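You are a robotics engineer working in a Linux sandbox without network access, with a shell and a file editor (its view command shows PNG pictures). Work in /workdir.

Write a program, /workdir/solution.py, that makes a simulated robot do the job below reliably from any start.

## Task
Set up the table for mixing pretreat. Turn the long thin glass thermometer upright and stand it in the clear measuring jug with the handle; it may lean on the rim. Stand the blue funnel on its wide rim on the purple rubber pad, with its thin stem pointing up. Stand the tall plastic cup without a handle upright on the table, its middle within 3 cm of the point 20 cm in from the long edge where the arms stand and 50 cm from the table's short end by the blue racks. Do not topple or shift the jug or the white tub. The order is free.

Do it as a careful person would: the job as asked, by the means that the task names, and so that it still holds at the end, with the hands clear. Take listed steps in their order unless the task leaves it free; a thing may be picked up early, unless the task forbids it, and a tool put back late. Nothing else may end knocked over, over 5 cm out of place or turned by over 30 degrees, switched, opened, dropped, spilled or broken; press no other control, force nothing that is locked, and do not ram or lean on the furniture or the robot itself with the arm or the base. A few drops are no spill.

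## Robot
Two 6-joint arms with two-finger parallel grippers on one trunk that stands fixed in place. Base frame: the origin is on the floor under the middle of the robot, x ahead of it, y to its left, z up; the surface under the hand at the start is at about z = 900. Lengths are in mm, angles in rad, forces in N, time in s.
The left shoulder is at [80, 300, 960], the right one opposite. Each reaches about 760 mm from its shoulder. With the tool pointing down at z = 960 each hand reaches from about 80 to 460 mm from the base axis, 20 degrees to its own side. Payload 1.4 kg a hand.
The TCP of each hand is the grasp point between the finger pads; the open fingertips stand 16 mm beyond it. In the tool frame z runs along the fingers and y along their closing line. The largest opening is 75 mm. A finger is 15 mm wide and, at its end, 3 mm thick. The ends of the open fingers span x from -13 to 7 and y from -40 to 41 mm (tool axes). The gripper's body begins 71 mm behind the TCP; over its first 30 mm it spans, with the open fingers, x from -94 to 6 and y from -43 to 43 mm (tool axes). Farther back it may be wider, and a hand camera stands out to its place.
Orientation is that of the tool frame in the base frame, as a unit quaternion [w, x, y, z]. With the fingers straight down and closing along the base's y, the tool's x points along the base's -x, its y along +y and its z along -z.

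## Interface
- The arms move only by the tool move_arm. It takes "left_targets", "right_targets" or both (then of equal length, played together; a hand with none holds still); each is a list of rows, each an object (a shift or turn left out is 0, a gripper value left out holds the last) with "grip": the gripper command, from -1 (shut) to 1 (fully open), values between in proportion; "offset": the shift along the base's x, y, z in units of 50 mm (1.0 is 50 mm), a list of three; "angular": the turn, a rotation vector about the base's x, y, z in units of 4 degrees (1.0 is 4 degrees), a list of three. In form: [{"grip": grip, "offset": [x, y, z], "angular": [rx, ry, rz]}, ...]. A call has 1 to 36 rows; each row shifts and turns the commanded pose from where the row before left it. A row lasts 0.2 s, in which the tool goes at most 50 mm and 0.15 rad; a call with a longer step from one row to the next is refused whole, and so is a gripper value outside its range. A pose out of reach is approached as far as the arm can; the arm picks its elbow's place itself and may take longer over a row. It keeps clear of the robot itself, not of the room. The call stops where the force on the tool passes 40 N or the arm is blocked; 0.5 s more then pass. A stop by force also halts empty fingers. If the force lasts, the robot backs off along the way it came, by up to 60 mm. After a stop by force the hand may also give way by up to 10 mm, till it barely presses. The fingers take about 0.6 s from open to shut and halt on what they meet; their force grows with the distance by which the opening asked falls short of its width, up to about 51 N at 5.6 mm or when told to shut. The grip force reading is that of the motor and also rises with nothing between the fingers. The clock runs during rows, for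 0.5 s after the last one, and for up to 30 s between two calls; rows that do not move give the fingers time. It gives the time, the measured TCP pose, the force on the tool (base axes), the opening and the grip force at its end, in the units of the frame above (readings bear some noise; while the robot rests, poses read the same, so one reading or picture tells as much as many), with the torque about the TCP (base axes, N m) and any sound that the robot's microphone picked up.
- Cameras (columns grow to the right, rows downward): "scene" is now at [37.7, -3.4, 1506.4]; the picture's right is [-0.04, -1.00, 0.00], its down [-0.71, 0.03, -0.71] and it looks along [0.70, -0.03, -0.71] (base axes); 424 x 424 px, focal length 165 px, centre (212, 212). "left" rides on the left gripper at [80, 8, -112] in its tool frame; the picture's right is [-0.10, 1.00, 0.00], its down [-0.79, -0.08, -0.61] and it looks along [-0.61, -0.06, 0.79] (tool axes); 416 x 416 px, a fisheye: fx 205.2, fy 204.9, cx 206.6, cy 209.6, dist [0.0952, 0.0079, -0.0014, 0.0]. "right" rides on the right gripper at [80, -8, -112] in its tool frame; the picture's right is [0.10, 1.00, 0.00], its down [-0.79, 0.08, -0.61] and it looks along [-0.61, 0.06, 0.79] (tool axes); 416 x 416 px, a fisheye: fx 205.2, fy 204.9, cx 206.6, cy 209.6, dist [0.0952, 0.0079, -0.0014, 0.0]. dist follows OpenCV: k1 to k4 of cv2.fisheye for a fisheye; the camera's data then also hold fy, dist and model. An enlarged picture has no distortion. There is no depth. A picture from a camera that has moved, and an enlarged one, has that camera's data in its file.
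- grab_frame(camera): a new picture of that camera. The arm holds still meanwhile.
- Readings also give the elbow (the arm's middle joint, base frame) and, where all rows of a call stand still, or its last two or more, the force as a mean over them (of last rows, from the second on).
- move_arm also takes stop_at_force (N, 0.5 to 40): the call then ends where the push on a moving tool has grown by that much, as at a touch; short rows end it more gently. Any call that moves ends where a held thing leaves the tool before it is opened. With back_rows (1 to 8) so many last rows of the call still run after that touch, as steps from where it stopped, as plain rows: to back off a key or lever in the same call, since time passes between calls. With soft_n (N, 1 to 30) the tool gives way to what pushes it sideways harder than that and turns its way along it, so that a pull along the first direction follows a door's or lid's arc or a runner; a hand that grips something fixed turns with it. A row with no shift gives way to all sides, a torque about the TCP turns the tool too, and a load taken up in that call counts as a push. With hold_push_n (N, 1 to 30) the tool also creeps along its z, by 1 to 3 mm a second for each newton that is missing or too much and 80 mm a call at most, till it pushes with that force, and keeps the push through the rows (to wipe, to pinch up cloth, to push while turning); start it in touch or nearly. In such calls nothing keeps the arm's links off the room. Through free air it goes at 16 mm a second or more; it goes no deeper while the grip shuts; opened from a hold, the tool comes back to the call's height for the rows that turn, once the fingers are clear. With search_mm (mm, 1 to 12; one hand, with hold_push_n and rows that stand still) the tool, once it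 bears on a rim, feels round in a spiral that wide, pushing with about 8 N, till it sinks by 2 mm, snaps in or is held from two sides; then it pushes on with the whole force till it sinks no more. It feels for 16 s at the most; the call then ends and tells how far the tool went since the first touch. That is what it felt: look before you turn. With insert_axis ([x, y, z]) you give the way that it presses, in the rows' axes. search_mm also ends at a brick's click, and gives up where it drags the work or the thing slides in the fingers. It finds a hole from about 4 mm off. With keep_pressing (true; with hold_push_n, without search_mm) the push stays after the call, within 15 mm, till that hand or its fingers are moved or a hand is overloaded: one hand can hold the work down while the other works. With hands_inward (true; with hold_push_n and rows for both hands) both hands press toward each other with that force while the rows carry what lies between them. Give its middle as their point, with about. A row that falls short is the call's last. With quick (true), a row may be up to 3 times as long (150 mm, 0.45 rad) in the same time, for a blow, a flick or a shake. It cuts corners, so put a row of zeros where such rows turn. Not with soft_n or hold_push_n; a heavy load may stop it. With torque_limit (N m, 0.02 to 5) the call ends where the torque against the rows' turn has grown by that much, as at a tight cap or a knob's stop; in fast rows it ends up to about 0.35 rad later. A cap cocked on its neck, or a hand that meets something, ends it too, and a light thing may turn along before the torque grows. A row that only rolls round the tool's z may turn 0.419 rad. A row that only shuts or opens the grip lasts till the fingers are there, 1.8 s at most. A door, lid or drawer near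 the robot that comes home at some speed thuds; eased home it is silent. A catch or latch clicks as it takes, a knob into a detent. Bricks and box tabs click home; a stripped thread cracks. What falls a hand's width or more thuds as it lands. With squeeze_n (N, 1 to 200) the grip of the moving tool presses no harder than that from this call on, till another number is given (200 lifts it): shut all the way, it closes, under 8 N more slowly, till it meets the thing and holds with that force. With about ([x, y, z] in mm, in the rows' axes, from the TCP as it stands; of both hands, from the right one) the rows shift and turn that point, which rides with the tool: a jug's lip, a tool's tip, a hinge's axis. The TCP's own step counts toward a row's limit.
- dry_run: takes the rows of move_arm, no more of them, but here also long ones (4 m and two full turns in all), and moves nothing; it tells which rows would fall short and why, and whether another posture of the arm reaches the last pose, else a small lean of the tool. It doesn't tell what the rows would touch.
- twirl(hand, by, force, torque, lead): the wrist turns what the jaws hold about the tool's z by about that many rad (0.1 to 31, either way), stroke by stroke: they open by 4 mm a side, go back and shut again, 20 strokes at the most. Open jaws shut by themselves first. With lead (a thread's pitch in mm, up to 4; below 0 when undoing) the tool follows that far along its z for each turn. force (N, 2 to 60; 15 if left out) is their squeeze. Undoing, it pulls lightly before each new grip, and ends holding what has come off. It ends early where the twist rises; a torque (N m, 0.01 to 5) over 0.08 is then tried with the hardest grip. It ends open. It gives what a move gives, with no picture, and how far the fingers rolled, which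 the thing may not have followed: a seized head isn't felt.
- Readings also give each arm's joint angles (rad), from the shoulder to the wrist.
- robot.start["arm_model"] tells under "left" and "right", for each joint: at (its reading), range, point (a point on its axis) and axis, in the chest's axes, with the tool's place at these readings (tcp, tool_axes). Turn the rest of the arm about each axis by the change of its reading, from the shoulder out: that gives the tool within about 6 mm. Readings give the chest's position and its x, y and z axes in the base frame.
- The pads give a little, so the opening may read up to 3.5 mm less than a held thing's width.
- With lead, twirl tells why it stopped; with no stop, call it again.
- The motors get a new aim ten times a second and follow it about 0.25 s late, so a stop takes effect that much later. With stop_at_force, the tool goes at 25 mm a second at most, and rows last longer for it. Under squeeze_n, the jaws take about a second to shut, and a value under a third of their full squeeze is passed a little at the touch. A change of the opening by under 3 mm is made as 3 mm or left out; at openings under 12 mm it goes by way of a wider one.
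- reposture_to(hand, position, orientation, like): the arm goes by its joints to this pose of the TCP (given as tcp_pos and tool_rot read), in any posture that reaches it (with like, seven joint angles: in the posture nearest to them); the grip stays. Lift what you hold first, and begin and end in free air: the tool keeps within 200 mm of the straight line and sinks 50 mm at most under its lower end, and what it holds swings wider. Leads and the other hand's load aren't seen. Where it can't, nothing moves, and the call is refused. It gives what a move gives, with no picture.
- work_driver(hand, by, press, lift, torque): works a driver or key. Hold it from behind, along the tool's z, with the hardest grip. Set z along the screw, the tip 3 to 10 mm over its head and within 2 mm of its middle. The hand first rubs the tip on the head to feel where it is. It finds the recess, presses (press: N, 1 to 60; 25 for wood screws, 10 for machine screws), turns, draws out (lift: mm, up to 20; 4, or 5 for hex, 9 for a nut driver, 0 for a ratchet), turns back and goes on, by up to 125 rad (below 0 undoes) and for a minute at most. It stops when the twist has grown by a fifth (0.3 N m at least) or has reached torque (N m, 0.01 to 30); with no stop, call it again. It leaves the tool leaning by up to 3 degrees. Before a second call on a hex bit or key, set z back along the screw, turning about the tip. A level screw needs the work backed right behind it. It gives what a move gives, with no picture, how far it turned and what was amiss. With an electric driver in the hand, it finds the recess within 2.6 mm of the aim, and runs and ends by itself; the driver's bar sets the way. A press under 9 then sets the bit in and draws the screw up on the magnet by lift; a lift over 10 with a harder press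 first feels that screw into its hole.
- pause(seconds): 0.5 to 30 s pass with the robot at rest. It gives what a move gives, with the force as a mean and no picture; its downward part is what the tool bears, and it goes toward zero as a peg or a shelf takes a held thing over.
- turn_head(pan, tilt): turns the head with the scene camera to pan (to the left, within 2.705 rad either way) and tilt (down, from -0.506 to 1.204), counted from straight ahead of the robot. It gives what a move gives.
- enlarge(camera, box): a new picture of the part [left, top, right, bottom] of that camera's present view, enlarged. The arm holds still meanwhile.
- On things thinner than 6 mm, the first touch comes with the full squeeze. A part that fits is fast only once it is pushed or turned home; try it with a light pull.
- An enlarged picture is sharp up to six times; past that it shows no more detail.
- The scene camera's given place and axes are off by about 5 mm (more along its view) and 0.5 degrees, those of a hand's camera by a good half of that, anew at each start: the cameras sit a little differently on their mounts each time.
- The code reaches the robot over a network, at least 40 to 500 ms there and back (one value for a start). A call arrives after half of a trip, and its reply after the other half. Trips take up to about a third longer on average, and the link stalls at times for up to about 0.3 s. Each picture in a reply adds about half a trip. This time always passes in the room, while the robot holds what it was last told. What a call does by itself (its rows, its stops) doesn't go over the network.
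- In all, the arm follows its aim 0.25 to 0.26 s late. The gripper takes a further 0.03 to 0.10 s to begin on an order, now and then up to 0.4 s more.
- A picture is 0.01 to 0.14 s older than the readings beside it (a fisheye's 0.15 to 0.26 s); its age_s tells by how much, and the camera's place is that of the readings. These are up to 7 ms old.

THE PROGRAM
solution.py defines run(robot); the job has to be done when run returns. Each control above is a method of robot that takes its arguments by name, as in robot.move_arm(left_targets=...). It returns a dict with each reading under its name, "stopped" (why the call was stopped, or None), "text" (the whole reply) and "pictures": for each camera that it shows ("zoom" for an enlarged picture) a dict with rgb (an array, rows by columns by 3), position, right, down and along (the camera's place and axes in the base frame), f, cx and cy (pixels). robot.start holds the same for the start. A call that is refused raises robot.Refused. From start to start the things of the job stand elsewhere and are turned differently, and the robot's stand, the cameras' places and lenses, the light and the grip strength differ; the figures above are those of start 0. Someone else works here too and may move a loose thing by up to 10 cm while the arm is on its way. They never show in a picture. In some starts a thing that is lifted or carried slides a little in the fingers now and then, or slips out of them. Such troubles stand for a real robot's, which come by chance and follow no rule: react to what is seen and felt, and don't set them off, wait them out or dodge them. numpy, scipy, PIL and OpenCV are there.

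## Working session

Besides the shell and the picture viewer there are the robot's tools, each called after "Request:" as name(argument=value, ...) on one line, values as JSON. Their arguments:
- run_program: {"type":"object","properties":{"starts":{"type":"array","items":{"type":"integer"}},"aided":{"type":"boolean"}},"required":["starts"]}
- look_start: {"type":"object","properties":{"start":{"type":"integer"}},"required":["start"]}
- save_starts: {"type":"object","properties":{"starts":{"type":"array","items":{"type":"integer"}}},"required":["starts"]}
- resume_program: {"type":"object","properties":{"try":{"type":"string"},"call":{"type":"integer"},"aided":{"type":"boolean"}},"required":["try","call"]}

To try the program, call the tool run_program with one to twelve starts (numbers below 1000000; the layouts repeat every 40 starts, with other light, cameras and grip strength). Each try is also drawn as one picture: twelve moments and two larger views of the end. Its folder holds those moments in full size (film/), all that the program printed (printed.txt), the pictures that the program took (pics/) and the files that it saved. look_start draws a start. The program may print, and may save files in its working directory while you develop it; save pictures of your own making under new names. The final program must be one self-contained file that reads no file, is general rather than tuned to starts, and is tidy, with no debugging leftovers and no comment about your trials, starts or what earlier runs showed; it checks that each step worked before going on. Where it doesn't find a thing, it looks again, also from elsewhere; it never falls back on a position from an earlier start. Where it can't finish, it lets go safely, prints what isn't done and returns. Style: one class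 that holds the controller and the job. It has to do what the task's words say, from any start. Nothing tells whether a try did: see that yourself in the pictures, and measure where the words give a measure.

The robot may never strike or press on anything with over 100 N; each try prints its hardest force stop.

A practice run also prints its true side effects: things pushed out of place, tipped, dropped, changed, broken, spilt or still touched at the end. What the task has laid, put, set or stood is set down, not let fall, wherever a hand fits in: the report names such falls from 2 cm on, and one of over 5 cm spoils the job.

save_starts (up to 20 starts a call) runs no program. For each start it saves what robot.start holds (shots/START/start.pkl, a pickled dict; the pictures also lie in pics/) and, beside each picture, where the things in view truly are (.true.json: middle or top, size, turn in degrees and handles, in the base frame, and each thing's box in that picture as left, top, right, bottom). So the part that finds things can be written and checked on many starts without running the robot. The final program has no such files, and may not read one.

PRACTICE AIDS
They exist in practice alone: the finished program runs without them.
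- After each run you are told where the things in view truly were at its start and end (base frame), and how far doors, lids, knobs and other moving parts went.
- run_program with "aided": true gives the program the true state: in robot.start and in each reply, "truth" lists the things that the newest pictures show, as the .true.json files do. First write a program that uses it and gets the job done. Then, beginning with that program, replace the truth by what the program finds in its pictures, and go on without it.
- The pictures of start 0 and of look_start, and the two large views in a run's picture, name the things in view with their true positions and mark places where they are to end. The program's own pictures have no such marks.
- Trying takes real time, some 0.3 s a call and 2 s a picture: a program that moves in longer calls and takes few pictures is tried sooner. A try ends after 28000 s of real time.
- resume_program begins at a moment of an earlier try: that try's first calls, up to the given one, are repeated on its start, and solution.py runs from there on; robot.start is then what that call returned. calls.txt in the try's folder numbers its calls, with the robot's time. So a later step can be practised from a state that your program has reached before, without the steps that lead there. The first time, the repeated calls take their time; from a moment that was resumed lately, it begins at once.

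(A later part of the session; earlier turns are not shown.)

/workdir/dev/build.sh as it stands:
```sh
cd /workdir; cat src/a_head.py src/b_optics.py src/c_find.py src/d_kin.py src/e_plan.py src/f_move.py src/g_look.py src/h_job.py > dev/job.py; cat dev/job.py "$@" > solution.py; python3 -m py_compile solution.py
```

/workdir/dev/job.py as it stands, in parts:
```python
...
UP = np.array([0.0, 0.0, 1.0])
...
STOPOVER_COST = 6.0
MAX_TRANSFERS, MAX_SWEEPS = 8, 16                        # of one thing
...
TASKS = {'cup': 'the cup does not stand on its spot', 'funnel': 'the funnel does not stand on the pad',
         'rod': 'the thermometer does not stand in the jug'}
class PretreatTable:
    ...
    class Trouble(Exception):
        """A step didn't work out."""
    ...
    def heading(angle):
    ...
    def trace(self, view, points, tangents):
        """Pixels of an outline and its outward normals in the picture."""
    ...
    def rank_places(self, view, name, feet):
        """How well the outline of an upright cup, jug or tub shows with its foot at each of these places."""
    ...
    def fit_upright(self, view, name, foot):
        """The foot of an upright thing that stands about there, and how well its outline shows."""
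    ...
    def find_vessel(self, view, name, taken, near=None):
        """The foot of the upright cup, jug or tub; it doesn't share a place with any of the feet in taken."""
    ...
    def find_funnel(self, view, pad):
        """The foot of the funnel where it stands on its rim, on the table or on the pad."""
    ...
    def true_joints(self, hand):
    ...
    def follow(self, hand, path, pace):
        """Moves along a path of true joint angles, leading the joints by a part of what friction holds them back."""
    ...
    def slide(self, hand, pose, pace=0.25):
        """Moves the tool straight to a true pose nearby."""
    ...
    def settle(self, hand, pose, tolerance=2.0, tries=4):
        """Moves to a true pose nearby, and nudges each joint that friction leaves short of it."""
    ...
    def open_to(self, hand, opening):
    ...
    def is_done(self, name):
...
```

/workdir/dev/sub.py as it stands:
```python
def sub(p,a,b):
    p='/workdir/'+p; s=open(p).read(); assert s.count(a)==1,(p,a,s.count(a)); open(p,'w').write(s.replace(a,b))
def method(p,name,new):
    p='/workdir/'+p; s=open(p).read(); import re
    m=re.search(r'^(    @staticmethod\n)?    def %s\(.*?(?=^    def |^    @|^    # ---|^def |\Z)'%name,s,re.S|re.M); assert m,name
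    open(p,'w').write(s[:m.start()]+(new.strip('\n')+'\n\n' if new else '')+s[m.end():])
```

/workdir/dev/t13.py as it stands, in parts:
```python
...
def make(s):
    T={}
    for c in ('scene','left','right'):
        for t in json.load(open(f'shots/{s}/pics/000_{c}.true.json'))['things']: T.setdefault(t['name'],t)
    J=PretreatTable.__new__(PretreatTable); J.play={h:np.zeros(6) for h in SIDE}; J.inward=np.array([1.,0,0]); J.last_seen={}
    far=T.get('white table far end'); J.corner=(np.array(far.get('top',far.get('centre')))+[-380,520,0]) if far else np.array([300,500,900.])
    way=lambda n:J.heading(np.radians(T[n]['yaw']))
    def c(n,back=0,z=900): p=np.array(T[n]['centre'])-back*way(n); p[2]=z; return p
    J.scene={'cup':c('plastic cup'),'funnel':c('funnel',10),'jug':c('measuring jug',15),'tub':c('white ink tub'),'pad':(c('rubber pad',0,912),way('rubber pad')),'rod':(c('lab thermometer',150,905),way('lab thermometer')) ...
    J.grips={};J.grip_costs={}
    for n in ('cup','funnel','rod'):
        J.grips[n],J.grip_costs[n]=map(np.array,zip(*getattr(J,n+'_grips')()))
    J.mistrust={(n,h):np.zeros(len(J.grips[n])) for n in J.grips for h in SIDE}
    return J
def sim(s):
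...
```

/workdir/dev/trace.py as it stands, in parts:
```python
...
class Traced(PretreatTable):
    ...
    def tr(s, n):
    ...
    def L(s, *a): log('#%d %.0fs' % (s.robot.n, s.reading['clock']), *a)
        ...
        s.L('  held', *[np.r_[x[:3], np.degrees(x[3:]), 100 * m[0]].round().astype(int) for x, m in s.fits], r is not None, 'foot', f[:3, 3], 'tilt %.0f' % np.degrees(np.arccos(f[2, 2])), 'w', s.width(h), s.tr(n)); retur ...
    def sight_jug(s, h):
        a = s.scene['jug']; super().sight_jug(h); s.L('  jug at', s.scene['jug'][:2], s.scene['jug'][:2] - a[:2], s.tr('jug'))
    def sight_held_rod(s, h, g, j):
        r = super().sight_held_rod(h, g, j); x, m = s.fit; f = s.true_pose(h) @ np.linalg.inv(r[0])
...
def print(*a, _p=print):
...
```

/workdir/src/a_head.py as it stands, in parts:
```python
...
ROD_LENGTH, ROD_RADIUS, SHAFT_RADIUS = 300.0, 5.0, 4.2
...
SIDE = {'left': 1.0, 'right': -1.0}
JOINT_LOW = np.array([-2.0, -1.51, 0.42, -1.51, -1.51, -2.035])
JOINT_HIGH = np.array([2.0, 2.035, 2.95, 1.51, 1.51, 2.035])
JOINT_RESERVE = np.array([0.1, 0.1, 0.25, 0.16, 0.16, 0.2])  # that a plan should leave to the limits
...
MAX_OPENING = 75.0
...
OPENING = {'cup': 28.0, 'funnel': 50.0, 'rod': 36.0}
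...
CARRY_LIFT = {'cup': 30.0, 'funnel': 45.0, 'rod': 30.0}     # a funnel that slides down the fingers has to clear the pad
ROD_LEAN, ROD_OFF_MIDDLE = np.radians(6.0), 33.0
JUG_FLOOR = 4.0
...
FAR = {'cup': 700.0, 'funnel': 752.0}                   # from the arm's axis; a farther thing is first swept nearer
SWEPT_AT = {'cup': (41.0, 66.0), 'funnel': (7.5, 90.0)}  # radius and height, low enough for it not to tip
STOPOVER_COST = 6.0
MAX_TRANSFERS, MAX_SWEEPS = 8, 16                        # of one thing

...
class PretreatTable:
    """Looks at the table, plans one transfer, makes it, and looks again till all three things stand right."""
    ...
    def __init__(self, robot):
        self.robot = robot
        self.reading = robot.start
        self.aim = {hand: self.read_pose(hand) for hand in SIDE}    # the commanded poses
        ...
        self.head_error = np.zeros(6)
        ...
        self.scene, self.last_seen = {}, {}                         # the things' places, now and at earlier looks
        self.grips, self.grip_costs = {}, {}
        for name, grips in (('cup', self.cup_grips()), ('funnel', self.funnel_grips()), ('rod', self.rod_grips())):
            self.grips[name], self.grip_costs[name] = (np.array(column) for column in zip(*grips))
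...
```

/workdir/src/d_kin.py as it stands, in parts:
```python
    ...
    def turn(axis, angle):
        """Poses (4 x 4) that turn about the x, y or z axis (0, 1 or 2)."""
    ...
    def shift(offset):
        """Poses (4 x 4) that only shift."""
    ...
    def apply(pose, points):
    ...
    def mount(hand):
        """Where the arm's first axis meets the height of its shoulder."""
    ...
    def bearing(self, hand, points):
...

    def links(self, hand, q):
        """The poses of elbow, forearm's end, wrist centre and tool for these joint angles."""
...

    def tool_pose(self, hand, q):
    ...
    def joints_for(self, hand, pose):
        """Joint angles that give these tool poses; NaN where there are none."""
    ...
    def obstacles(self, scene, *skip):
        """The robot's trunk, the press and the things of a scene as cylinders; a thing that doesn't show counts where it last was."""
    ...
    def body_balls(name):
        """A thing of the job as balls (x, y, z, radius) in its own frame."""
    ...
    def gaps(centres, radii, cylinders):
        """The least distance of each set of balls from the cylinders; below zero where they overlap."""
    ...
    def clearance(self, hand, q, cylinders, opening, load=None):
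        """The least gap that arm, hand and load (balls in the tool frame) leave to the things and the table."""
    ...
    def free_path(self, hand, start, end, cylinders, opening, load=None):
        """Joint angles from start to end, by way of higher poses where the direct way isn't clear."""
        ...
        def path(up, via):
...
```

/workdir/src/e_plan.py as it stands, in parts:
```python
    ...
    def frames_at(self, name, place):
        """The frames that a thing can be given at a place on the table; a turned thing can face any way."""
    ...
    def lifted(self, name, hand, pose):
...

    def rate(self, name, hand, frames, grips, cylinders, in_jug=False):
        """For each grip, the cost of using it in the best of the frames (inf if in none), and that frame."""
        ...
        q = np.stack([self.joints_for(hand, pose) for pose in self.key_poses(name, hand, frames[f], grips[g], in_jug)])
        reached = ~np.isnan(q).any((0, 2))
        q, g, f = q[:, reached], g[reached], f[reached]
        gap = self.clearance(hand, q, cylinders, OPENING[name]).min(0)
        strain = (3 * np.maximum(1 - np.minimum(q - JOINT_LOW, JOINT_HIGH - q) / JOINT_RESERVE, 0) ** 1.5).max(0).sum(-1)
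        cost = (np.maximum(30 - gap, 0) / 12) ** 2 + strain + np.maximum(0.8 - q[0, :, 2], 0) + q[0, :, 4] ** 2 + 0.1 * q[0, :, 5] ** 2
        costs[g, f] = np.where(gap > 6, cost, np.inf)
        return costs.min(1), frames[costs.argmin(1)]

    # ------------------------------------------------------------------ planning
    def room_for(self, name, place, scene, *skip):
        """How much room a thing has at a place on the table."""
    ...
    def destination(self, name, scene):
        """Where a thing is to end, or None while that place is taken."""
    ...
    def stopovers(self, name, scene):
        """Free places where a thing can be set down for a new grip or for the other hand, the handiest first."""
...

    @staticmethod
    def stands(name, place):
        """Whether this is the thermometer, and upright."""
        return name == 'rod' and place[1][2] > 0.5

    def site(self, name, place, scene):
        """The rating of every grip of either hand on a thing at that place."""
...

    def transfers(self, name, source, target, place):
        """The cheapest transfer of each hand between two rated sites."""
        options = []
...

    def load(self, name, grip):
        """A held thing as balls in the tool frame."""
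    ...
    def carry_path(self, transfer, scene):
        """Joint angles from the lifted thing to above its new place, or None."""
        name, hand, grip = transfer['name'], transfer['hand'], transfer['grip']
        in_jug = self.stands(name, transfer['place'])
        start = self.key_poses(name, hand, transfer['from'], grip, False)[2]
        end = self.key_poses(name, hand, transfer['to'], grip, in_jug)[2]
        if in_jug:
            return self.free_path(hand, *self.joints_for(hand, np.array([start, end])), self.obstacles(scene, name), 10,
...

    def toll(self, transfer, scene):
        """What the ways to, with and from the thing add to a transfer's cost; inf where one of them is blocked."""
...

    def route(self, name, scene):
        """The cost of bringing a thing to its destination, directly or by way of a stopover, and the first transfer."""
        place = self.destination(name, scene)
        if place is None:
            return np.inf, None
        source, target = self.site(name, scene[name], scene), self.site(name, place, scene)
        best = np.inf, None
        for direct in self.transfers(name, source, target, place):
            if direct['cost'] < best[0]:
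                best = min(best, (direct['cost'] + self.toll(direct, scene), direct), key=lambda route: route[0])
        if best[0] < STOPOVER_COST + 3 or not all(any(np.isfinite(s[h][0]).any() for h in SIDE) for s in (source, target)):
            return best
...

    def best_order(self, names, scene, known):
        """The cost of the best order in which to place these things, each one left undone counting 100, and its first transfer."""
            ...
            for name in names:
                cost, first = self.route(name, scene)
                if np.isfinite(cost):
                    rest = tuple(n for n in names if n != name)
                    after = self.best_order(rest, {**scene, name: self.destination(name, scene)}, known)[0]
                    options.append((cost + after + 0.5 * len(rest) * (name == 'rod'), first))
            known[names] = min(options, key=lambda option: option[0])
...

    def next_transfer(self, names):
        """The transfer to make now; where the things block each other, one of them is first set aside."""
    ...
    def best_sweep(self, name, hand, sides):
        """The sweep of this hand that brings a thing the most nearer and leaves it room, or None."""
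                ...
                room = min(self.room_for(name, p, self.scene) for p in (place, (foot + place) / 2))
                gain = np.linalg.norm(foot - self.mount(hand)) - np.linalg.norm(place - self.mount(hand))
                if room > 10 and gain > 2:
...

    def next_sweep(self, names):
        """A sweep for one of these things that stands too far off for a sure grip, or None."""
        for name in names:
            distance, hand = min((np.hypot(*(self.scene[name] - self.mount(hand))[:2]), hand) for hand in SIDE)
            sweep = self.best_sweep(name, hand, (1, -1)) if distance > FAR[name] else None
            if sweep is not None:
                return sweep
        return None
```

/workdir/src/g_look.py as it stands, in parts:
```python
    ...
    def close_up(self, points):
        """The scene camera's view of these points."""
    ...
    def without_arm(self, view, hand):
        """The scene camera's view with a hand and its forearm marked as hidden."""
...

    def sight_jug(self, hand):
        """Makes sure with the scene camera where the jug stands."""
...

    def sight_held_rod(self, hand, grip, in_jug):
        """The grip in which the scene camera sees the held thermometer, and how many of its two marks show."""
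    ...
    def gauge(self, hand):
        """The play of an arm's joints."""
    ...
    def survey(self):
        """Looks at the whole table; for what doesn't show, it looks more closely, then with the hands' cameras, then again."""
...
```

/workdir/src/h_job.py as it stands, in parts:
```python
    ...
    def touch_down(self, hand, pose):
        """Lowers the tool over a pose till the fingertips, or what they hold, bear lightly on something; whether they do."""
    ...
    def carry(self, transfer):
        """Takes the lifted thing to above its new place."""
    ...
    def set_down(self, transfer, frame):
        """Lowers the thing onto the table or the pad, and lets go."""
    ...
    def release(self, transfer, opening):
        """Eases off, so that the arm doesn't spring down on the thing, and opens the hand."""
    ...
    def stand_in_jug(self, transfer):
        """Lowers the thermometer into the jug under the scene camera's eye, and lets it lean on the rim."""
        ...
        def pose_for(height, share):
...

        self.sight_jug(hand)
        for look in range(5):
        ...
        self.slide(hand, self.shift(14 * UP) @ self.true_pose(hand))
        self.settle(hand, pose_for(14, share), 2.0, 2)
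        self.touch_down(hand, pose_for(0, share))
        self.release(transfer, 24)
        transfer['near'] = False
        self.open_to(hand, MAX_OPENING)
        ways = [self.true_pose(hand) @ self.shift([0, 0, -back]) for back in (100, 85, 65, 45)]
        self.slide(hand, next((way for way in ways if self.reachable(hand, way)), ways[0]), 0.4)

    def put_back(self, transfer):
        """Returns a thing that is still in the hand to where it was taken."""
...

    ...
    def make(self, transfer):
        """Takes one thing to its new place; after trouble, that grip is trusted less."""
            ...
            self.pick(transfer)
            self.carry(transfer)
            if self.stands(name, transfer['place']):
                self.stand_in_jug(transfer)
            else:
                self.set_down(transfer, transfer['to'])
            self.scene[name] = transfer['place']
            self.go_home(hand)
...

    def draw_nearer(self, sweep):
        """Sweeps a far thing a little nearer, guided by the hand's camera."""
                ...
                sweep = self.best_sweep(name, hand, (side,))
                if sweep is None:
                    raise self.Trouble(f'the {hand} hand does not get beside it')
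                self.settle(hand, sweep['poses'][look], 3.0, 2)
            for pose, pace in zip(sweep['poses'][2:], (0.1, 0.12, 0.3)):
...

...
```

```bash
cd /workdir && python3 - <<'E'
import sys; sys.path.insert(0,'dev')
from sub import *
sub('src/a_head.py',"np.radians(6.0), 33.0","np.radians(5.5), 35.0")
sub('src/h_job.py',"""        self.settle(hand, pose_for(14, share), 2.0, 2)
        self.touch_down(hand, pose_for(0, share))
        self.release(transfer, 24)
        transfer['near'] = False
        self.open_to(hand, MAX_OPENING)
""","""        self.settle(hand, pose_for(10, share), 2.0, 2)
        self.settle(hand, pose_for(0, share), 2.0, 2)
        self.release(transfer, 14)
        transfer['near'] = False
        for opening in (24, MAX_OPENING):
            self.open_to(hand, opening)
""")
# ---- rake planning
sub('src/e_plan.py',"""        reached = ~np.isnan(q).any((0, 2))
        q, g, f = q[:, reached], g[reached], f[reached]
        gap = self.clearance(hand, q, cylinders, OPENING[name]).min(0)
        strain = (3 * np.maximum(1 - np.minimum(q - JOINT_LOW, JOINT_HIGH - q) / JOINT_RESERVE, 0) ** 1.5).max(0).sum(-1)
        cost = (np.maximum(30 - gap, 0) / 12) ** 2 + strain + np.maximum(0.8 - q[0, :, 2], 0) + q[0, :, 4] ** 2 + 0.1 * q[0, :, 5] ** 2
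        costs[g, f] = np.where(gap > 6, cost, np.inf)
        return costs.min(1), frames[costs.argmin(1)]
""","""        costs[g, f] = self.effort(hand, q, cylinders, OPENING[name])
        return costs.min(1), frames[costs.argmin(1)]
""")
sub('src/e_plan.py',"    def rate(self,",'''    def effort(self, hand, q, cylinders, opening):
        """The cost of each series of postures (q by step, series and joint); inf where the arm lacks reach or room."""
        costs, reached = np.full(q.shape[1], np.inf), ~np.isnan(q).any((0, 2))
        q = q[:, reached]
        gap = self.clearance(hand, q, cylinders, opening).min(0)
        strain = (3 * np.maximum(1 - np.minimum(q - JOINT_LOW, JOINT_HIGH - q) / JOINT_RESERVE, 0) ** 1.5).max(0).sum(-1)
        twist = np.maximum(0.8 - q[0, :, 2], 0) + q[0, :, 4] ** 2 + 0.1 * q[0, :, 5] ** 2
        costs[reached] = np.where(gap > 6, (np.maximum(30 - gap, 0) / 12) ** 2 + strain + twist, np.inf)
        return costs

    def rate(self,''')
sub('src/d_kin.py',"    def links(self",'''    def distance(self, hand, point):
        """How far the point is from the arm's first axis."""
        return np.hypot(*(point - self.mount(hand))[:2])

    def links(self''')
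sub('src/e_plan.py',"gain = np.linalg.norm(foot - self.mount(hand)) - np.linalg.norm(place - self.mount(hand))","gain = self.distance(hand, foot) - self.distance(hand, place)")
method('src/e_plan.py','next_sweep','''
    def next_sweep(self, names):
        """A sweep for one of these things that stands too far off for a sure grip, or None."""
        for name in names:
            distance, hand = min((self.distance(hand, self.scene[name]), hand) for hand in SIDE)
            sweep = self.best_sweep(name, hand, (1, -1)) if FAR[name] < distance < self.sweep_limit[name] else None
            if sweep is not None:
                return sweep
        return None

    def rakes(self, name, hand):
        """Ways for the level thermometer to slide in slanted behind a thing, draw it nearer and back off.

        Gives the thermometer's frames on the way, a cost that falls with the gain, and where the thing ends.
        """
        (radius, height), foot = SWEPT_AT[name], self.scene[name]
        scene = {other: place for other, place in self.scene.items() if other != 'rod'}
        balls, cylinders = self.body_balls('rod'), self.obstacles(scene, name, 'rod')
        ends = [self.turn(2, np.pi), self.shift([-ROD_LENGTH, 0, 0])]
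        for side, slant, stroke in itertools.product((1, -1), np.radians((25, 35, 45, 55)), (50, 90, 130)):
            frame, drawn = self.shift(foot) @ self.turn(2, self.bearing(hand, foot) + side * slant), 0.27 * stroke
            tips = np.array([(-70, -35), (45, -35), (45, -5), (45 - drawn, stroke - 5), (25 - drawn, stroke - 40)])
            track = frame @ self.shift(np.c_[tips[:, 0], side * (tips[:, 1] - radius), np.full(len(tips), height)])
            places = self.apply(frame, np.array([(-drawn, stroke, 0), (0, stroke, 0), (-drawn / 2, stroke / 2, 0)]) * [1, side, 1])
            room = min(self.room_for(name, place, scene, 'rod') for place in places)
            if room > 12 and self.gaps(self.apply(track @ ends[0], balls[:, :3]), balls[:, 3], cylinders).min() > 25:
                cost = max(self.distance(hand, places[0]) - FAR[name], -20) / 12 + max(40 - room, 0) / 10
                for end, spin in itertools.product(ends, np.radians((-90, -75, -60, 60, 75, 90))):
                    yield track @ end @ self.turn(0, spin), cost, places[0]

    def rate_rakes(self, name, hand, grips):
        """For each grip on the thermometer, the cost of the best rake (inf if there is none), and that rake."""
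        rakes, costs = list(self.rakes(name, hand)), [np.full(len(grips), np.inf)]
        for track, cost, _ in rakes:
            costs.append(cost + self.effort(hand, self.joints_for(hand, track[:, None] @ grips), self.obstacles(self.scene, 'rod'), 10))
        return np.min(costs, 0), [[None, *rakes][k] for k in np.argmin(costs, 0)]

    def next_rake(self, names):
        """A transfer in which the thermometer rakes one of these things nearer, or goes where it can be taken for that; or None."""
        if 'rod' not in self.scene or self.is_done('rod'):
            return None
        for name in names:
            source = self.site('rod', self.scene['rod'], self.scene)
            target = {hand: self.rate_rakes(name, hand, self.grips['rod']) for hand in SIDE}
            for rake in self.transfers('rod', source, target, self.scene['rod']):
                return {**rake, 'to': rake['from'], 'raked': name}
            for stop in itertools.islice(self.stopovers('rod', self.scene), 300 * self.is_open(target)):
                middle = self.site('rod', stop, self.scene)
                for first in self.transfers('rod', source, middle, stop) if self.transfers('rod', middle, target, stop) else ():
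                    if np.isfinite(self.toll(first, self.scene)):
                        return first
        return None
''')
sub('src/e_plan.py',"not all(any(np.isfinite(s[h][0]).any() for h in SIDE) for s in (source, target)):","not (self.is_open(source) and self.is_open(target)):")
sub('src/e_plan.py',"    def transfers(self",'''    @staticmethod
    def is_open(site):
        """Whether any grip of either hand works at a rated site."""
        return any(np.isfinite(costs).any() for costs, _ in site.values())

    def transfers(self''')
sub('src/a_head.py',"        self.grips, self.grip_costs = {}, {}\n","        self.sweep_limit = dict.fromkeys(FAR, FINGER_REACH)         # how far off the fingers still get beside a thing\n        self.grips, self.grip_costs = {}, {}\n")
sub('src/a_head.py',"STOPOVER_COST = 6.0\n","FINGER_REACH = 772.0\nSTOPOVER_COST = 6.0\n")
E
cat > dev/t29.py <<'E'
import sys; sys.argv=sys.argv[:1]+sys.argv[1:]
src=open('dev/t13.py').read().split("def sim(")[0]; exec(src)
PretreatTable.is_done=lambda s,n: False
def test(s,name,pos=None):
    J=make(s); t0=time.time()
    if pos is not None: J.scene[name]=np.array([*pos,900.])
    o=['%d %s D%.0f'%(s,name,min(J.distance(h,J.scene[name]) for h in SIDE))]
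    for k in range(3):
        m=J.next_rake([name])
        if m is None: o.append('NONE'); break
        h=m['hand']; G=m['grip']
        if 'raked' in m:
            (c,),((track,cost,place),)=J.rate_rakes(name,h,G[None]); q=J.joints_for(h,track@G)
            p=J.free_path(h,J.joints_for(h,J.lifted('rod',h,m['from']@G)),q[0],J.obstacles(J.scene,'rod'),10,J.load('rod',G))
            rodz=None if p is None else (J.apply(J.tool_pose(h,p),J.load('rod',G)[:,:3])[...,2].max()-900).round()
            o.append('RAKE %s t%.0f at%.0f c%.1f -> D%.0f slant %.0f maxz %s q %s'%(h,np.degrees(np.arcsin(-G[2,2])),G[0,3],m['cost'],J.distance(h,place),np.degrees(np.arccos(abs(track[0][:3,0]@J.heading(J.bearing(h,J.scene[name]))))),rodz,np.round(q[1],2))); break
        o.append('stop %s c%.1f'%(h,m['cost'])); J.scene['rod']=m['place']
    print(' | '.join(o),'%.0fs'%(time.time()-t0),flush=True)
if __name__=='__main__':
    test(22,'cup'); test(28,'funnel'); test(17,'cup',(849,75)); test(23,'cup',(815,45)); test(37,'funnel'); test(26,'cup'); test(2,'cup',(900,200)); test(23,'funnel',(900,-271));test(24,'cup',(880,300))
E
python3 dev/t29.py
```

```text
22 cup D778 | RAKE right t50 at265 c14.4 -> D819 slant 25 maxz 236.0 q [ 0.5  1.3  0.7 -0.5  0.4 -1.6] 1s
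28 funnel D773 | RAKE right t50 at80 c2.8 -> D734 slant 35 maxz 91.0 q [ 0.4  0.7  1.3 -0.1 -0.1  1.2] 0s
17 cup D820 | stop right c1.4 | RAKE left t62 at237 c5.6 -> D741 slant 25 maxz 167.0 q [-0.3  1.1  0.9 -0.2  0.6 -1.3] 1s
23 cup D797 | RAKE right t62 at262 c3.7 -> D716 slant 45 maxz 237.0 q [ 0.6  1.2  0.7 -0.1 -0.1  1.4] 1s
37 funnel D774 | RAKE right t75 at208 c-0.9 -> D697 slant 45 maxz 190.0 q [ 0.4  1.   0.9 -0.1 -0.5  1.4] 0s
26 cup D771 | RAKE left t75 at208 c-0.8 -> D658 slant 45 maxz 135.0 q [-0.1  1.2  0.8 -0.1  0.4 -1.4] 1s
2 cup D846 | stop right c3.3 | RAKE left t50 at80 c8.7 -> D748 slant 35 maxz 236.0 q [-0.2  1.3  0.6 -0.1  0.1 -1.4] 1s
23 funnel D841 | RAKE right t62 at262 c0.8 -> D715 slant 55 maxz 158.0 q [ 0.3  1.3  0.7 -0.4  0.1  1.6] 0s
24 cup D820 | RAKE left t77 at233 c2.9 -> D706 slant 45 maxz 236.0 q [ 0.2  1.2  0.8 -0.1 -0.3 -1.7] 0s
```

```bash
cd /workdir && python3 - <<'E'
import sys; sys.path.insert(0,'dev')
from sub import *
sub('src/e_plan.py','''    def route(self, name, scene):
        """The cost of bringing a thing to its destination, directly or by way of a stopover, and the first transfer."""
        place = self.destination(name, scene)
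        if place is None:
            return np.inf, None
        source, target = self.site(name, scene[name], scene), self.site(name, place, scene)
        best = np.inf, None
''','''    def route(self, name, scene, target, place):
        """The cost of bringing a thing to a rated site, directly or by way of a stopover, and the first transfer."""
        source, best = self.site(name, scene[name], scene), (np.inf, None)
''')
sub('src/e_plan.py',"""                cost, first = self.route(name, scene)
                if np.isfinite(cost):
                    rest = tuple(n for n in names if n != name)
                    after = self.best_order(rest, {**scene, name: self.destination(name, scene)}, known)[0]
""","""                place = self.destination(name, scene)
                cost, first = (np.inf, None) if place is None else self.route(name, scene, self.site(name, place, scene), place)
                if np.isfinite(cost):
                    rest = tuple(n for n in names if n != name)
                    after = self.best_order(rest, {**scene, name: place}, known)[0]
""")
sub('src/e_plan.py',"""        name, hand, grip = transfer['name'], transfer['hand'], transfer['grip']
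        in_jug = self.stands(name, transfer['place'])
        for frame, things""","""        name, hand, grip = transfer['name'], transfer['hand'], transfer['grip']
        if transfer['place'] is None:
            return 0.0
        in_jug = self.stands(name, transfer['place'])
        for frame, things""")
sub('src/e_plan.py',"if best[0] < STOPOVER_COST + 3 or not (self.is_open(source) and self.is_open(target)):","if best[0] < STOPOVER_COST + 3 or not all(any(np.isfinite(s[h][0]).any() for h in SIDE) for s in (source, target)):")
method('src/e_plan.py','is_open','')
sub('src/e_plan.py',"cost = max(self.distance(hand, places[0]) - FAR[name], -20) / 12","cost = max(self.remoteness(places[0])[0] - FAR[name], -20) / 12")
sub('src/e_plan.py',"distance, hand = min((self.distance(hand, self.scene[name]), hand) for hand in SIDE)","distance, hand = self.remoteness(self.scene[name])")
sub('src/e_plan.py',"gain = self.distance(hand, foot) - self.distance(hand, place)","gain = np.linalg.norm(foot - self.mount(hand)) - np.linalg.norm(place - self.mount(hand))")
method('src/d_kin.py','distance','''
    def remoteness(self, point):
        """How far the point is from the first axis of the nearer arm, and which arm that is."""
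        return min((np.hypot(*(point - self.mount(hand))[:2]), hand) for hand in SIDE)
''')
method('src/e_plan.py','next_rake','''
    def next_rake(self, names):
        """A transfer in which the thermometer rakes one of these things nearer, or goes where it can be taken for that; or None."""
        for name in names:
            target = {hand: self.rate_rakes(name, hand, self.grips['rod']) for hand in SIDE}
            first = self.route('rod', self.scene, target, None)[1]
            if first is not None and first['place'] is None:
                return {**first, 'raked': name, 'place': self.scene['rod'], 'to': first['from']}
            if first is not None:
                return first
        return None
''')
# ---- looking again
method('src/g_look.py','sight_jug','''
    def sight_again(self, name, hand):
        """Makes sure with the scene camera where the jug, the cup or the funnel stands; how far from where it was."""
        before = self.scene[name]
        ring = before + 150 * self.heading(np.arange(8) * np.pi / 4)
        view = self.without_arm(self.close_up(np.vstack([ring, ring + 145 * UP])), hand)
        if name == 'funnel':
            foot = self.find_funnel(view, self.scene.get('pad'))
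        else:
            foot = self.fit_upright(view, name, before)[0]
            if self.rank_places(view, name, foot[None])[0] < 0.45:
                foot = self.find_vessel(view, name, [], before)
        if foot is None:
            raise self.Trouble(f'the {name} is not where it was')
        self.scene[name] = foot
        return np.linalg.norm(foot - before)
''')
sub('src/h_job.py',"self.sight_jug(hand)","self.sight_again('jug', hand)")
sub('src/h_job.py',"    def put_back(self",'''    def swing_rod(self, transfer, frame):
        """Takes the held thermometer to a frame, if there is a clear way; whether it did."""
        hand, grip = transfer['hand'], transfer['seen grip']
        path = self.free_path(hand, self.true_joints(hand), self.joints_for(hand, frame @ grip),
                              self.obstacles(self.scene, 'rod'), 10, self.load('rod', grip))
        if path is not None:
            self.follow(hand, path, 0.6)
            transfer['way back'] = np.vstack([path[::-1], *transfer.get('way back', ())])
        return path is not None

    def rake(self, transfer):
        """Draws a thing that the fingers don't reach nearer with the held thermometer."""
        name, hand = transfer['raked'], transfer['hand']
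        _, (rake,) = self.rate_rakes(name, hand, transfer['seen grip'][None])
        if rake is None or not self.swing_rod(transfer, rake[0][0]):
            raise self.Trouble(f'it does not get behind the {name}')
        track, _, place = rake
        if self.sight_again(name, hand) > 12:
            raise self.Trouble(f'the {name} has moved')
        transfer['seen grip'], marks = self.sight_held_rod(hand, transfer['seen grip'], False)
        if not marks:
            raise self.Trouble('it does not show in the hand')
        for frame, pace in zip(track, (0.25, 0.25, 0.12, 0.15, 0.25)):
            self.slide(hand, frame @ transfer['seen grip'], pace)
        self.scene[name] = place

    def lay_aside(self, transfer):
        """Lays the held thermometer back where it was or, if there is no room now, on another free place."""
        hand = transfer['hand']
        for place in itertools.chain([self.scene['rod']], self.stopovers('rod', self.scene)):
            (cost,), (frame,) = self.rate('rod', hand, self.frames_at('rod', place), transfer['grip'][None], self.obstacles(self.scene, 'rod'))
            if np.isfinite(cost) and self.room_for('rod', place, self.scene) > 0 and self.swing_rod(transfer, self.lifted('rod', hand, frame)):
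                transfer['place'] = place
                return self.set_down(transfer, frame)
        raise self.Trouble('there is no free place for it')

    def put_back(self''')
sub('src/h_job.py',"""            self.carry(transfer)
            if self.stands(name, transfer['place']):
                self.stand_in_jug(transfer)
            else:
                self.set_down(transfer, transfer['to'])
""","""            if 'raked' in transfer:
                self.rake(transfer)
                self.lay_aside(transfer)
            elif self.stands(name, transfer['place']):
                self.carry(transfer)
                self.stand_in_jug(transfer)
            else:
                self.carry(transfer)
                self.set_down(transfer, transfer['to'])
""")
sub('src/h_job.py',"""                if sweep is None:
""","""                if sweep is None:
                    self.sweep_limit[name] = self.remoteness(self.scene[name])[0] - 8
""")
method('src/h_job.py','work','''
    def choose(self, names):
        """The next transfer for these things; the thermometer stays out of the jug while it may be needed as a rake."""
        far = tuple(name for name in names if name in FAR and self.remoteness(self.scene[name])[0] > FAR[name] + 10)
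        if far and 'rod' in names:
            others = tuple(name for name in names if name not in (*far, 'rod'))
            if transfer := self.next_rake(far) or self.next_transfer(others):
                return transfer
        return self.next_transfer(names)

    def work(self):
        """Makes one step after the other, with a new look at the table after each."""
        transfers, sweeps = dict.fromkeys(TASKS, MAX_TRANSFERS), dict.fromkeys(FAR, MAX_SWEEPS)
        gauged = {hand: self.gauge(hand) for hand in SIDE}
        while True:
            self.play = dict(gauged)
            self.survey()
            names = tuple(name for name in TASKS if transfers[name] and name in self.scene and not self.is_done(name))
            if sweep := self.next_sweep([name for name in names if sweeps.get(name)]):
                sweeps[sweep['name']] -= 1
                self.draw_nearer(sweep)
            elif transfer := self.choose(names):
                transfers[transfer['name']] -= 1
                self.make(transfer)
            else:
                return
''')
sub('dev/trace.py',"""    def sight_jug(s, h):
        a = s.scene['jug']; super().sight_jug(h); s.L('  jug at', s.scene['jug'][:2], s.scene['jug'][:2] - a[:2], s.tr('jug'))
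""","""    def sight_again(s, n, h):
        a = s.scene[n]; r = super().sight_again(n, h); s.L('  %s at' % n, s.scene[n][:2], s.scene[n][:2] - a[:2], s.tr(n)); return r
    def rake(s, t):
        s.L('  RAKE', t['raked']); super().rake(t); s.L('  raked to', s.scene[t['raked']])
""")
sub('dev/t13.py',"J.last_seen={}","J.last_seen={}; J.sweep_limit=dict.fromkeys(FAR,FINGER_REACH)")
sub('dev/t29.py',"min(J.distance(h,J.scene[name]) for h in SIDE)","J.remoteness(J.scene[name])[0]")
sub('dev/t29.py',"J.distance(h,place)","J.remoteness(place)[0]")
E
python3 dev/t29.py; sh dev/build.sh dev/trace.py
```

```text
22 cup D778 | RAKE right t50 at265 c2.7 -> D645 slant 25 maxz 236.0 q [ 0.5  1.3  0.7 -0.5  0.4 -1.6] 1s
28 funnel D773 | RAKE right t50 at80 c2.8 -> D734 slant 35 maxz 91.0 q [ 0.4  0.7  1.3 -0.1 -0.1  1.2] 0s
17 cup D820 | stop right c1.4 | RAKE left t75 at258 c5.3 -> D741 slant 25 maxz 188.0 q [-0.3  1.2  0.7  0.1  0.8 -1.2] 1s
23 cup D797 | RAKE right t62 at237 c0.4 -> D663 slant 35 maxz 236.0 q [ 0.3  1.2  0.7 -0.1  0.4 -1.4] 1s
37 funnel D774 | RAKE right t75 at208 c-0.9 -> D697 slant 45 maxz 190.0 q [ 0.4  1.   0.9 -0.1 -0.5  1.4] 0s
26 cup D771 | RAKE left t75 at208 c-0.8 -> D658 slant 45 maxz 135.0 q [-0.1  1.2  0.8 -0.1  0.4 -1.4] 1s
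2 cup D846 | stop right c1.9 | RAKE left t62 at262 c5.7 -> D732 slant 45 maxz 187.0 q [ 0.1  1.4  0.6 -0.4 -0.1  1.6] 1s
23 funnel D841 | RAKE right t62 at262 c0.8 -> D715 slant 55 maxz 158.0 q [ 0.3  1.3  0.7 -0.4  0.1  1.6] 0s
24 cup D820 | RAKE left t77 at233 c2.9 -> D706 slant 45 maxz 236.0 q [ 0.2  1.2  0.8 -0.1 -0.3 -1.7] 0s
```

Request:
run_program(starts=[22,28], aided=true)

```text
start 22: the program ran to its end; ended at 462 s after 223 calls; force stops 0; side effects: none; picture: runs/032_start22/film.png
truly, at the start (base frame, mm): lab thermometer middle [477.0, -67.0, 905.0], turned -118.0 degrees; measuring jug middle [547.0, -429.0, 972.0], turned -144.0 degrees; funnel middle [802.0, -131.0, 962.0], turned 79.0 degrees; rubber pad middle [477.0, 209.0, 906.0], turned -57.0 degrees; plastic cup middle [827.0, 170.0, 970.0], turned 42.0 degrees; white table far end top [780.0, -220.0, 900.0], turned 0.0 degrees; white ink tub middle [977.0, 41.0, 954.0], turned 60.0 degrees
truly, at the end (base frame, mm): lab thermometer middle [508.0, -421.0, 1053.0], turned -177.0 degrees; measuring jug middle [547.0, -429.0, 972.0], turned -144.0 degrees; funnel middle [470.0, 216.0, 974.0], turned 124.0 degrees; rubber pad middle [477.0, 209.0, 906.0], turned -57.0 degrees; plastic cup middle [601.0, -202.0, 970.0], turned -17.0 degrees; white ink tub middle [977.0, 41.0, 954.0], turned 60.0 degrees
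The table is set.

start 28: the program ran to its end; ended at 380 s after 237 calls; force stops 0; side effects: none; picture: runs/032_start28/film.png
truly, at the start (base frame, mm): lab thermometer middle [491.0, -91.0, 905.0], turned 48.0 degrees; measuring jug middle [668.0, -318.0, 972.0], turned 7.0 degrees; funnel middle [796.0, -84.0, 962.0], turned 141.0 degrees; rubber pad middle [566.0, 330.0, 906.0], turned 177.0 degrees; plastic cup middle [708.0, 95.0, 970.0], turned -114.0 degrees; white table far end top [730.0, -70.0, 900.0], turned 0.0 degrees; white ink tub middle [916.0, 133.0, 954.0], turned -178.0 degrees; sleeve hoop middle [477.0, -654.0, 989.0], turned -16.0 degrees; sleeve hoop middle [493.0, -660.0, 974.0], turned 0.0 degrees
truly, at the end (base frame, mm): lab thermometer middle [608.0, -323.0, 1024.0], turned -166.0 degrees; measuring jug middle [668.0, -318.0, 972.0], turned 7.0 degrees; funnel middle [564.0, 323.0, 974.0], turned -146.0 degrees; rubber pad middle [566.0, 330.0, 906.0], turned 177.0 degrees; plastic cup middle [540.0, -57.0, 970.0], turned -139.0 degrees; white table far end top [730.0, -70.0, 900.0], turned 0.0 degrees; white ink tub middle [916.0, 133.0, 954.0], turned -178.0 degrees; sleeve hoop middle [477.0, -654.0, 989.0], turned -16.0 degrees
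truly, parts that move: second cuff lock turns from 0 (shut) to 100 (open) degrees: -1 at the start, -1 to -1 on the way, -1 at the end
Moving the rod: the right hand does not see the rod where it was
The table is set.
```

```bash
cd /workdir && for s in 22 28; do echo == $s; grep -E "SURVEY|MAKE|SWEEP|RAKE|raked| at |  rod |PRINT" runs/032_start$s/log.txt | cut -c1-230 | sed "s/'//g"; done
```

```text
== 22
#24 46s SURVEY {pad: [475, 207, 912, -56, 83, 0], rod: [548, 67, 905, -47, -88, 0], funnel: [799, -141, 900], cup: [825, 170, 900], jug: [558, -419, 900], tub: [977, 41, 900]} []
#24 46s SWEEP funnel right -1 worth 12 D 756
#41 86s SURVEY {pad: [475, 207, 912, -56, 83, 0], rod: [548, 67, 905, -47, -88, 0], funnel: [791, -179, 900], cup: [825, 170, 900], jug: [558, -419, 900], tub: [977, 41, 900]} []
#41 86s MAKE rod right cost 2.7 tilt 50 [265.   -0.   11.9] to [547.8  66.6 905.   -0.5  -0.9   0. ]
#53 114s   RAKE cup
#55 122s   cup at [825.9 169.6] [0.6 0. ] TRUE [827.0, 170.0, 970.0] y42.0 t0 z[900.0, 1040.0]
#56 122s   rod [-1.9 -2.7  2.5] [-1.3  1. ] 2 end-jug [294.2 488.5  52.4] way [-57.1 -82. ] mid [766.6 -53.7 956.3] TRUE [764.0, -54.0, 958.0] 
#61 138s   raked to [697.5 212.  900. ]
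#75 170s SURVEY {pad: [475, 207, 912, -56, 83, 0], rod: [556, 62, 905, -50, -87, 0], funnel: [791, -179, 900], cup: [714, 228, 900], jug: [558, -419, 900], tub: [977, 41, 900]} []
#75 170s MAKE funnel right cost 1.1 tilt 8 [ -2.    0.  108.3] to [474.9 207.4 912. ]
#103 232s SURVEY {pad: [474, 208, 912, -56, 83, 0], rod: [557, 62, 905, -50, -87, 0], funnel: [475, 208, 912], cup: [714, 228, 900], jug: [558, -419, 900], tub: [977, 41, 900]} [funnel]
#103 232s MAKE cup left cost 1.0 tilt 26 [ -0.1  47.1 138.2] to [ 573.8 -102.1  900. ]
#133 290s SURVEY {pad: [474, 208, 912, -56, 83, 0], rod: [556, 62, 905, -50, -87, 0], funnel: [475, 208, 912], cup: [572, -104, 900], jug: [558, -419, 900], tub: [977, 41, 900]} [funnel]
#133 290s MAKE cup right cost 0.1 tilt 40 [ -4.4  47.1 138.3] to [ 598.7 -202.1  900. ]
#161 340s SURVEY {pad: [474, 208, 912, -56, 83, 0], rod: [557, 62, 905, -50, -87, 0], funnel: [475, 208, 912], cup: [600, -201, 900], jug: [558, -419, 900], tub: [977, 41, 900]} [cup, funnel]
#161 340s MAKE rod right cost 0.8 tilt 75 [208.4  -0.   12.6] to [458.7  17.9 905.   -0.   -1.    0. ]
#186 391s SURVEY {pad: [474, 208, 912, -56, 83, 0], rod: [455, 24, 905, 2, -100, 0], funnel: [475, 208, 912], cup: [600, -201, 900], jug: [558, -419, 900], tub: [977, 41, 900]} [cup, funnel]
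#186 391s MAKE rod right cost 0.5 tilt 90 [205.    0.   11.5] to [ 558.2 -419.2  900.     0.     0.     1. ]
#200 426s   jug at [ 557.5 -418.4] [-0.7  0.8] TRUE [547.0, -429.0, 972.0] y-144.0 t0 z[900.0, 1045.0]
#201 426s   rod [-4.3 -2.5  2. ] [0.  0.8] 2 end-jug [ -3.7  -3.8 178.9] way [-7.8  0.6] mid [ 542.1 -421.4 1228.5] TRUE [541.0, -421.0, 1232.0
#209 441s   rod [-0.4  3.   4.4] [-0.5  0.1] 2 end-jug [-11.4   0.7   3.3] way [-12.7   1.4] mid [ 527.1 -415.6 1052. ] TRUE [529.0, -418.0, 1053.0
#223 459s SURVEY {pad: [474, 208, 912, -56, 83, 0], funnel: [476, 209, 912], cup: [600, -201, 900], jug: [558, -419, 900], tub: [977, 41, 900], rod: [558, -419, 900, -23, 11, 97]} [cup, funnel, rod]
PRINT The table is set.
== 28
#24 39s SURVEY {pad: [565, 328, 912, -100, 7, 0], rod: [393, -204, 905, 66, 75, 0], funnel: [806, -89, 900], cup: [709, 95, 900], jug: [656, -320, 900], tub: [919, 135, 900]} []
#24 39s MAKE rod right cost 3.0 tilt 50 [80.   0.  11.9] to [ 392.9 -203.5  905.     0.7    0.7    0. ]
#36 61s   RAKE funnel
#38 66s   funnel at [806.6 -89.2] [ 1.1 -0.1] TRUE [796.0, -84.0, 962.0] y141.0 t0 z[900.0, 1025.0]
#39 66s   rod [-0.3 -4.1  2.9] [ 2.7 -0.8] 2 end-jug [-190.8  382.2   87.3] way [ 95.6 -29.1] mid [608.7  18.4 981.2] TRUE [605.0, 18.0, 984.0] y
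#44 78s   raked to [ 776.3 -131.9  900. ]
#57 98s SURVEY {pad: [565, 328, 912, -100, 7, 0], rod: [389, -198, 905, 66, 75, 0], funnel: [784, -133, 900], cup: [709, 95, 900], jug: [656, -320, 900], tub: [919, 135, 900]} []
#57 98s MAKE funnel right cost 1.6 tilt 4 [ -2.    0.  112.1] to [480.3 138.3 900. ]
#105 172s SURVEY {pad: [565, 328, 912, -100, 7, 0], rod: [389, -198, 905, 66, 75, 0], cup: [709, 95, 900], jug: [656, -320, 900], tub: [919, 135, 900], funnel: [483, 140, 900]} []
#105 172s MAKE funnel left cost 0.3 tilt 32 [ -1.7   0.  107.1] to [564.6 328.1 912. ]
#129 210s SURVEY {pad: [563, 329, 912, 100, 0, 0], rod: [389, -198, 905, 66, 75, 0], funnel: [573, 329, 912], cup: [709, 95, 900], jug: [656, -320, 900], tub: [919, 135, 900]} [funnel]
#129 210s MAKE rod right cost 1.0 tilt 75 [146.6   0.   12.6] to [ 411.5 -351.9  905.     0.     1.     0. ]
#156 253s SURVEY {pad: [562, 329, 912, 100, 0, 0], rod: [411, -347, 905, -1, 100, 0], funnel: [573, 329, 912], cup: [709, 95, 900], jug: [656, -320, 900], tub: [919, 135, 900]} [funnel]
#156 253s MAKE cup left cost 2.4 tilt 26 [ -0.1  47.1 138.2] to [551.1 -51.4 900. ]
#186 299s SURVEY {pad: [563, 329, 912, 100, 0, 0], rod: [411, -347, 905, -1, 100, 0], funnel: [573, 329, 912], cup: [542, -57, 900], jug: [657, -320, 900], tub: [920, 135, 900]} [cup, funnel]
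#186 299s MAKE rod right cost 0.3 tilt 90 [205.    0.   11.5] to [ 656.6 -320.4  900.     0.     0.     1. ]
PRINT Moving the rod: the right hand does not see the rod where it was
#197 319s SURVEY {pad: [563, 329, 912, 100, 0, 0], rod: [417, -436, 905, -1, 100, 0], funnel: [573, 329, 912], cup: [542, -57, 900], jug: [656, -320, 900], tub: [920, 135, 900]} [cup, funnel]
#197 319s MAKE rod right cost 0.6 tilt 90 [230.    0.   11.5] to [ 656.3 -320.2  900.     0.     0.     1. ]
#211 350s   jug at [ 654.9 -319.5] [-1.3  0.7] TRUE [668.0, -318.0, 972.0] y7.0 t0 z[900.0, 1045.0]
#212 350s   rod [-7.3  0.6  1.2] [1.4 0.7] 2 end-jug [ -8.6  -4.8 178.4] way [-5.5  1.2] mid [ 638.1 -322.5 1228.2] TRUE [633.0, -322.0, 1230.0
#216 352s   rod [-0.4  0.   0. ] [-0.1  0.1] 2 end-jug [ -0.6  -0.5 184.7] way [-9.1  0.1] mid [ 640.7 -319.9 1234.1] TRUE [635.0, -319.0, 1236.0
#222 362s   rod [-0.3  3.4  3.5] [ 0.  -0.1] 2 end-jug [-14.8   1.7   3.3] way [-11.    0.1] mid [ 623.6 -317.7 1052.4] TRUE [621.0, -318.0, 1053.0
#237 378s SURVEY {pad: [563, 329, 912, 100, 0, 0], funnel: [573, 329, 912], cup: [542, -57, 900], jug: [657, -320, 900], tub: [920, 135, 900], rod: [657, -320, 900, -61, -10, 79]} [cup, funnel, rod]
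PRINT The table is set.
```

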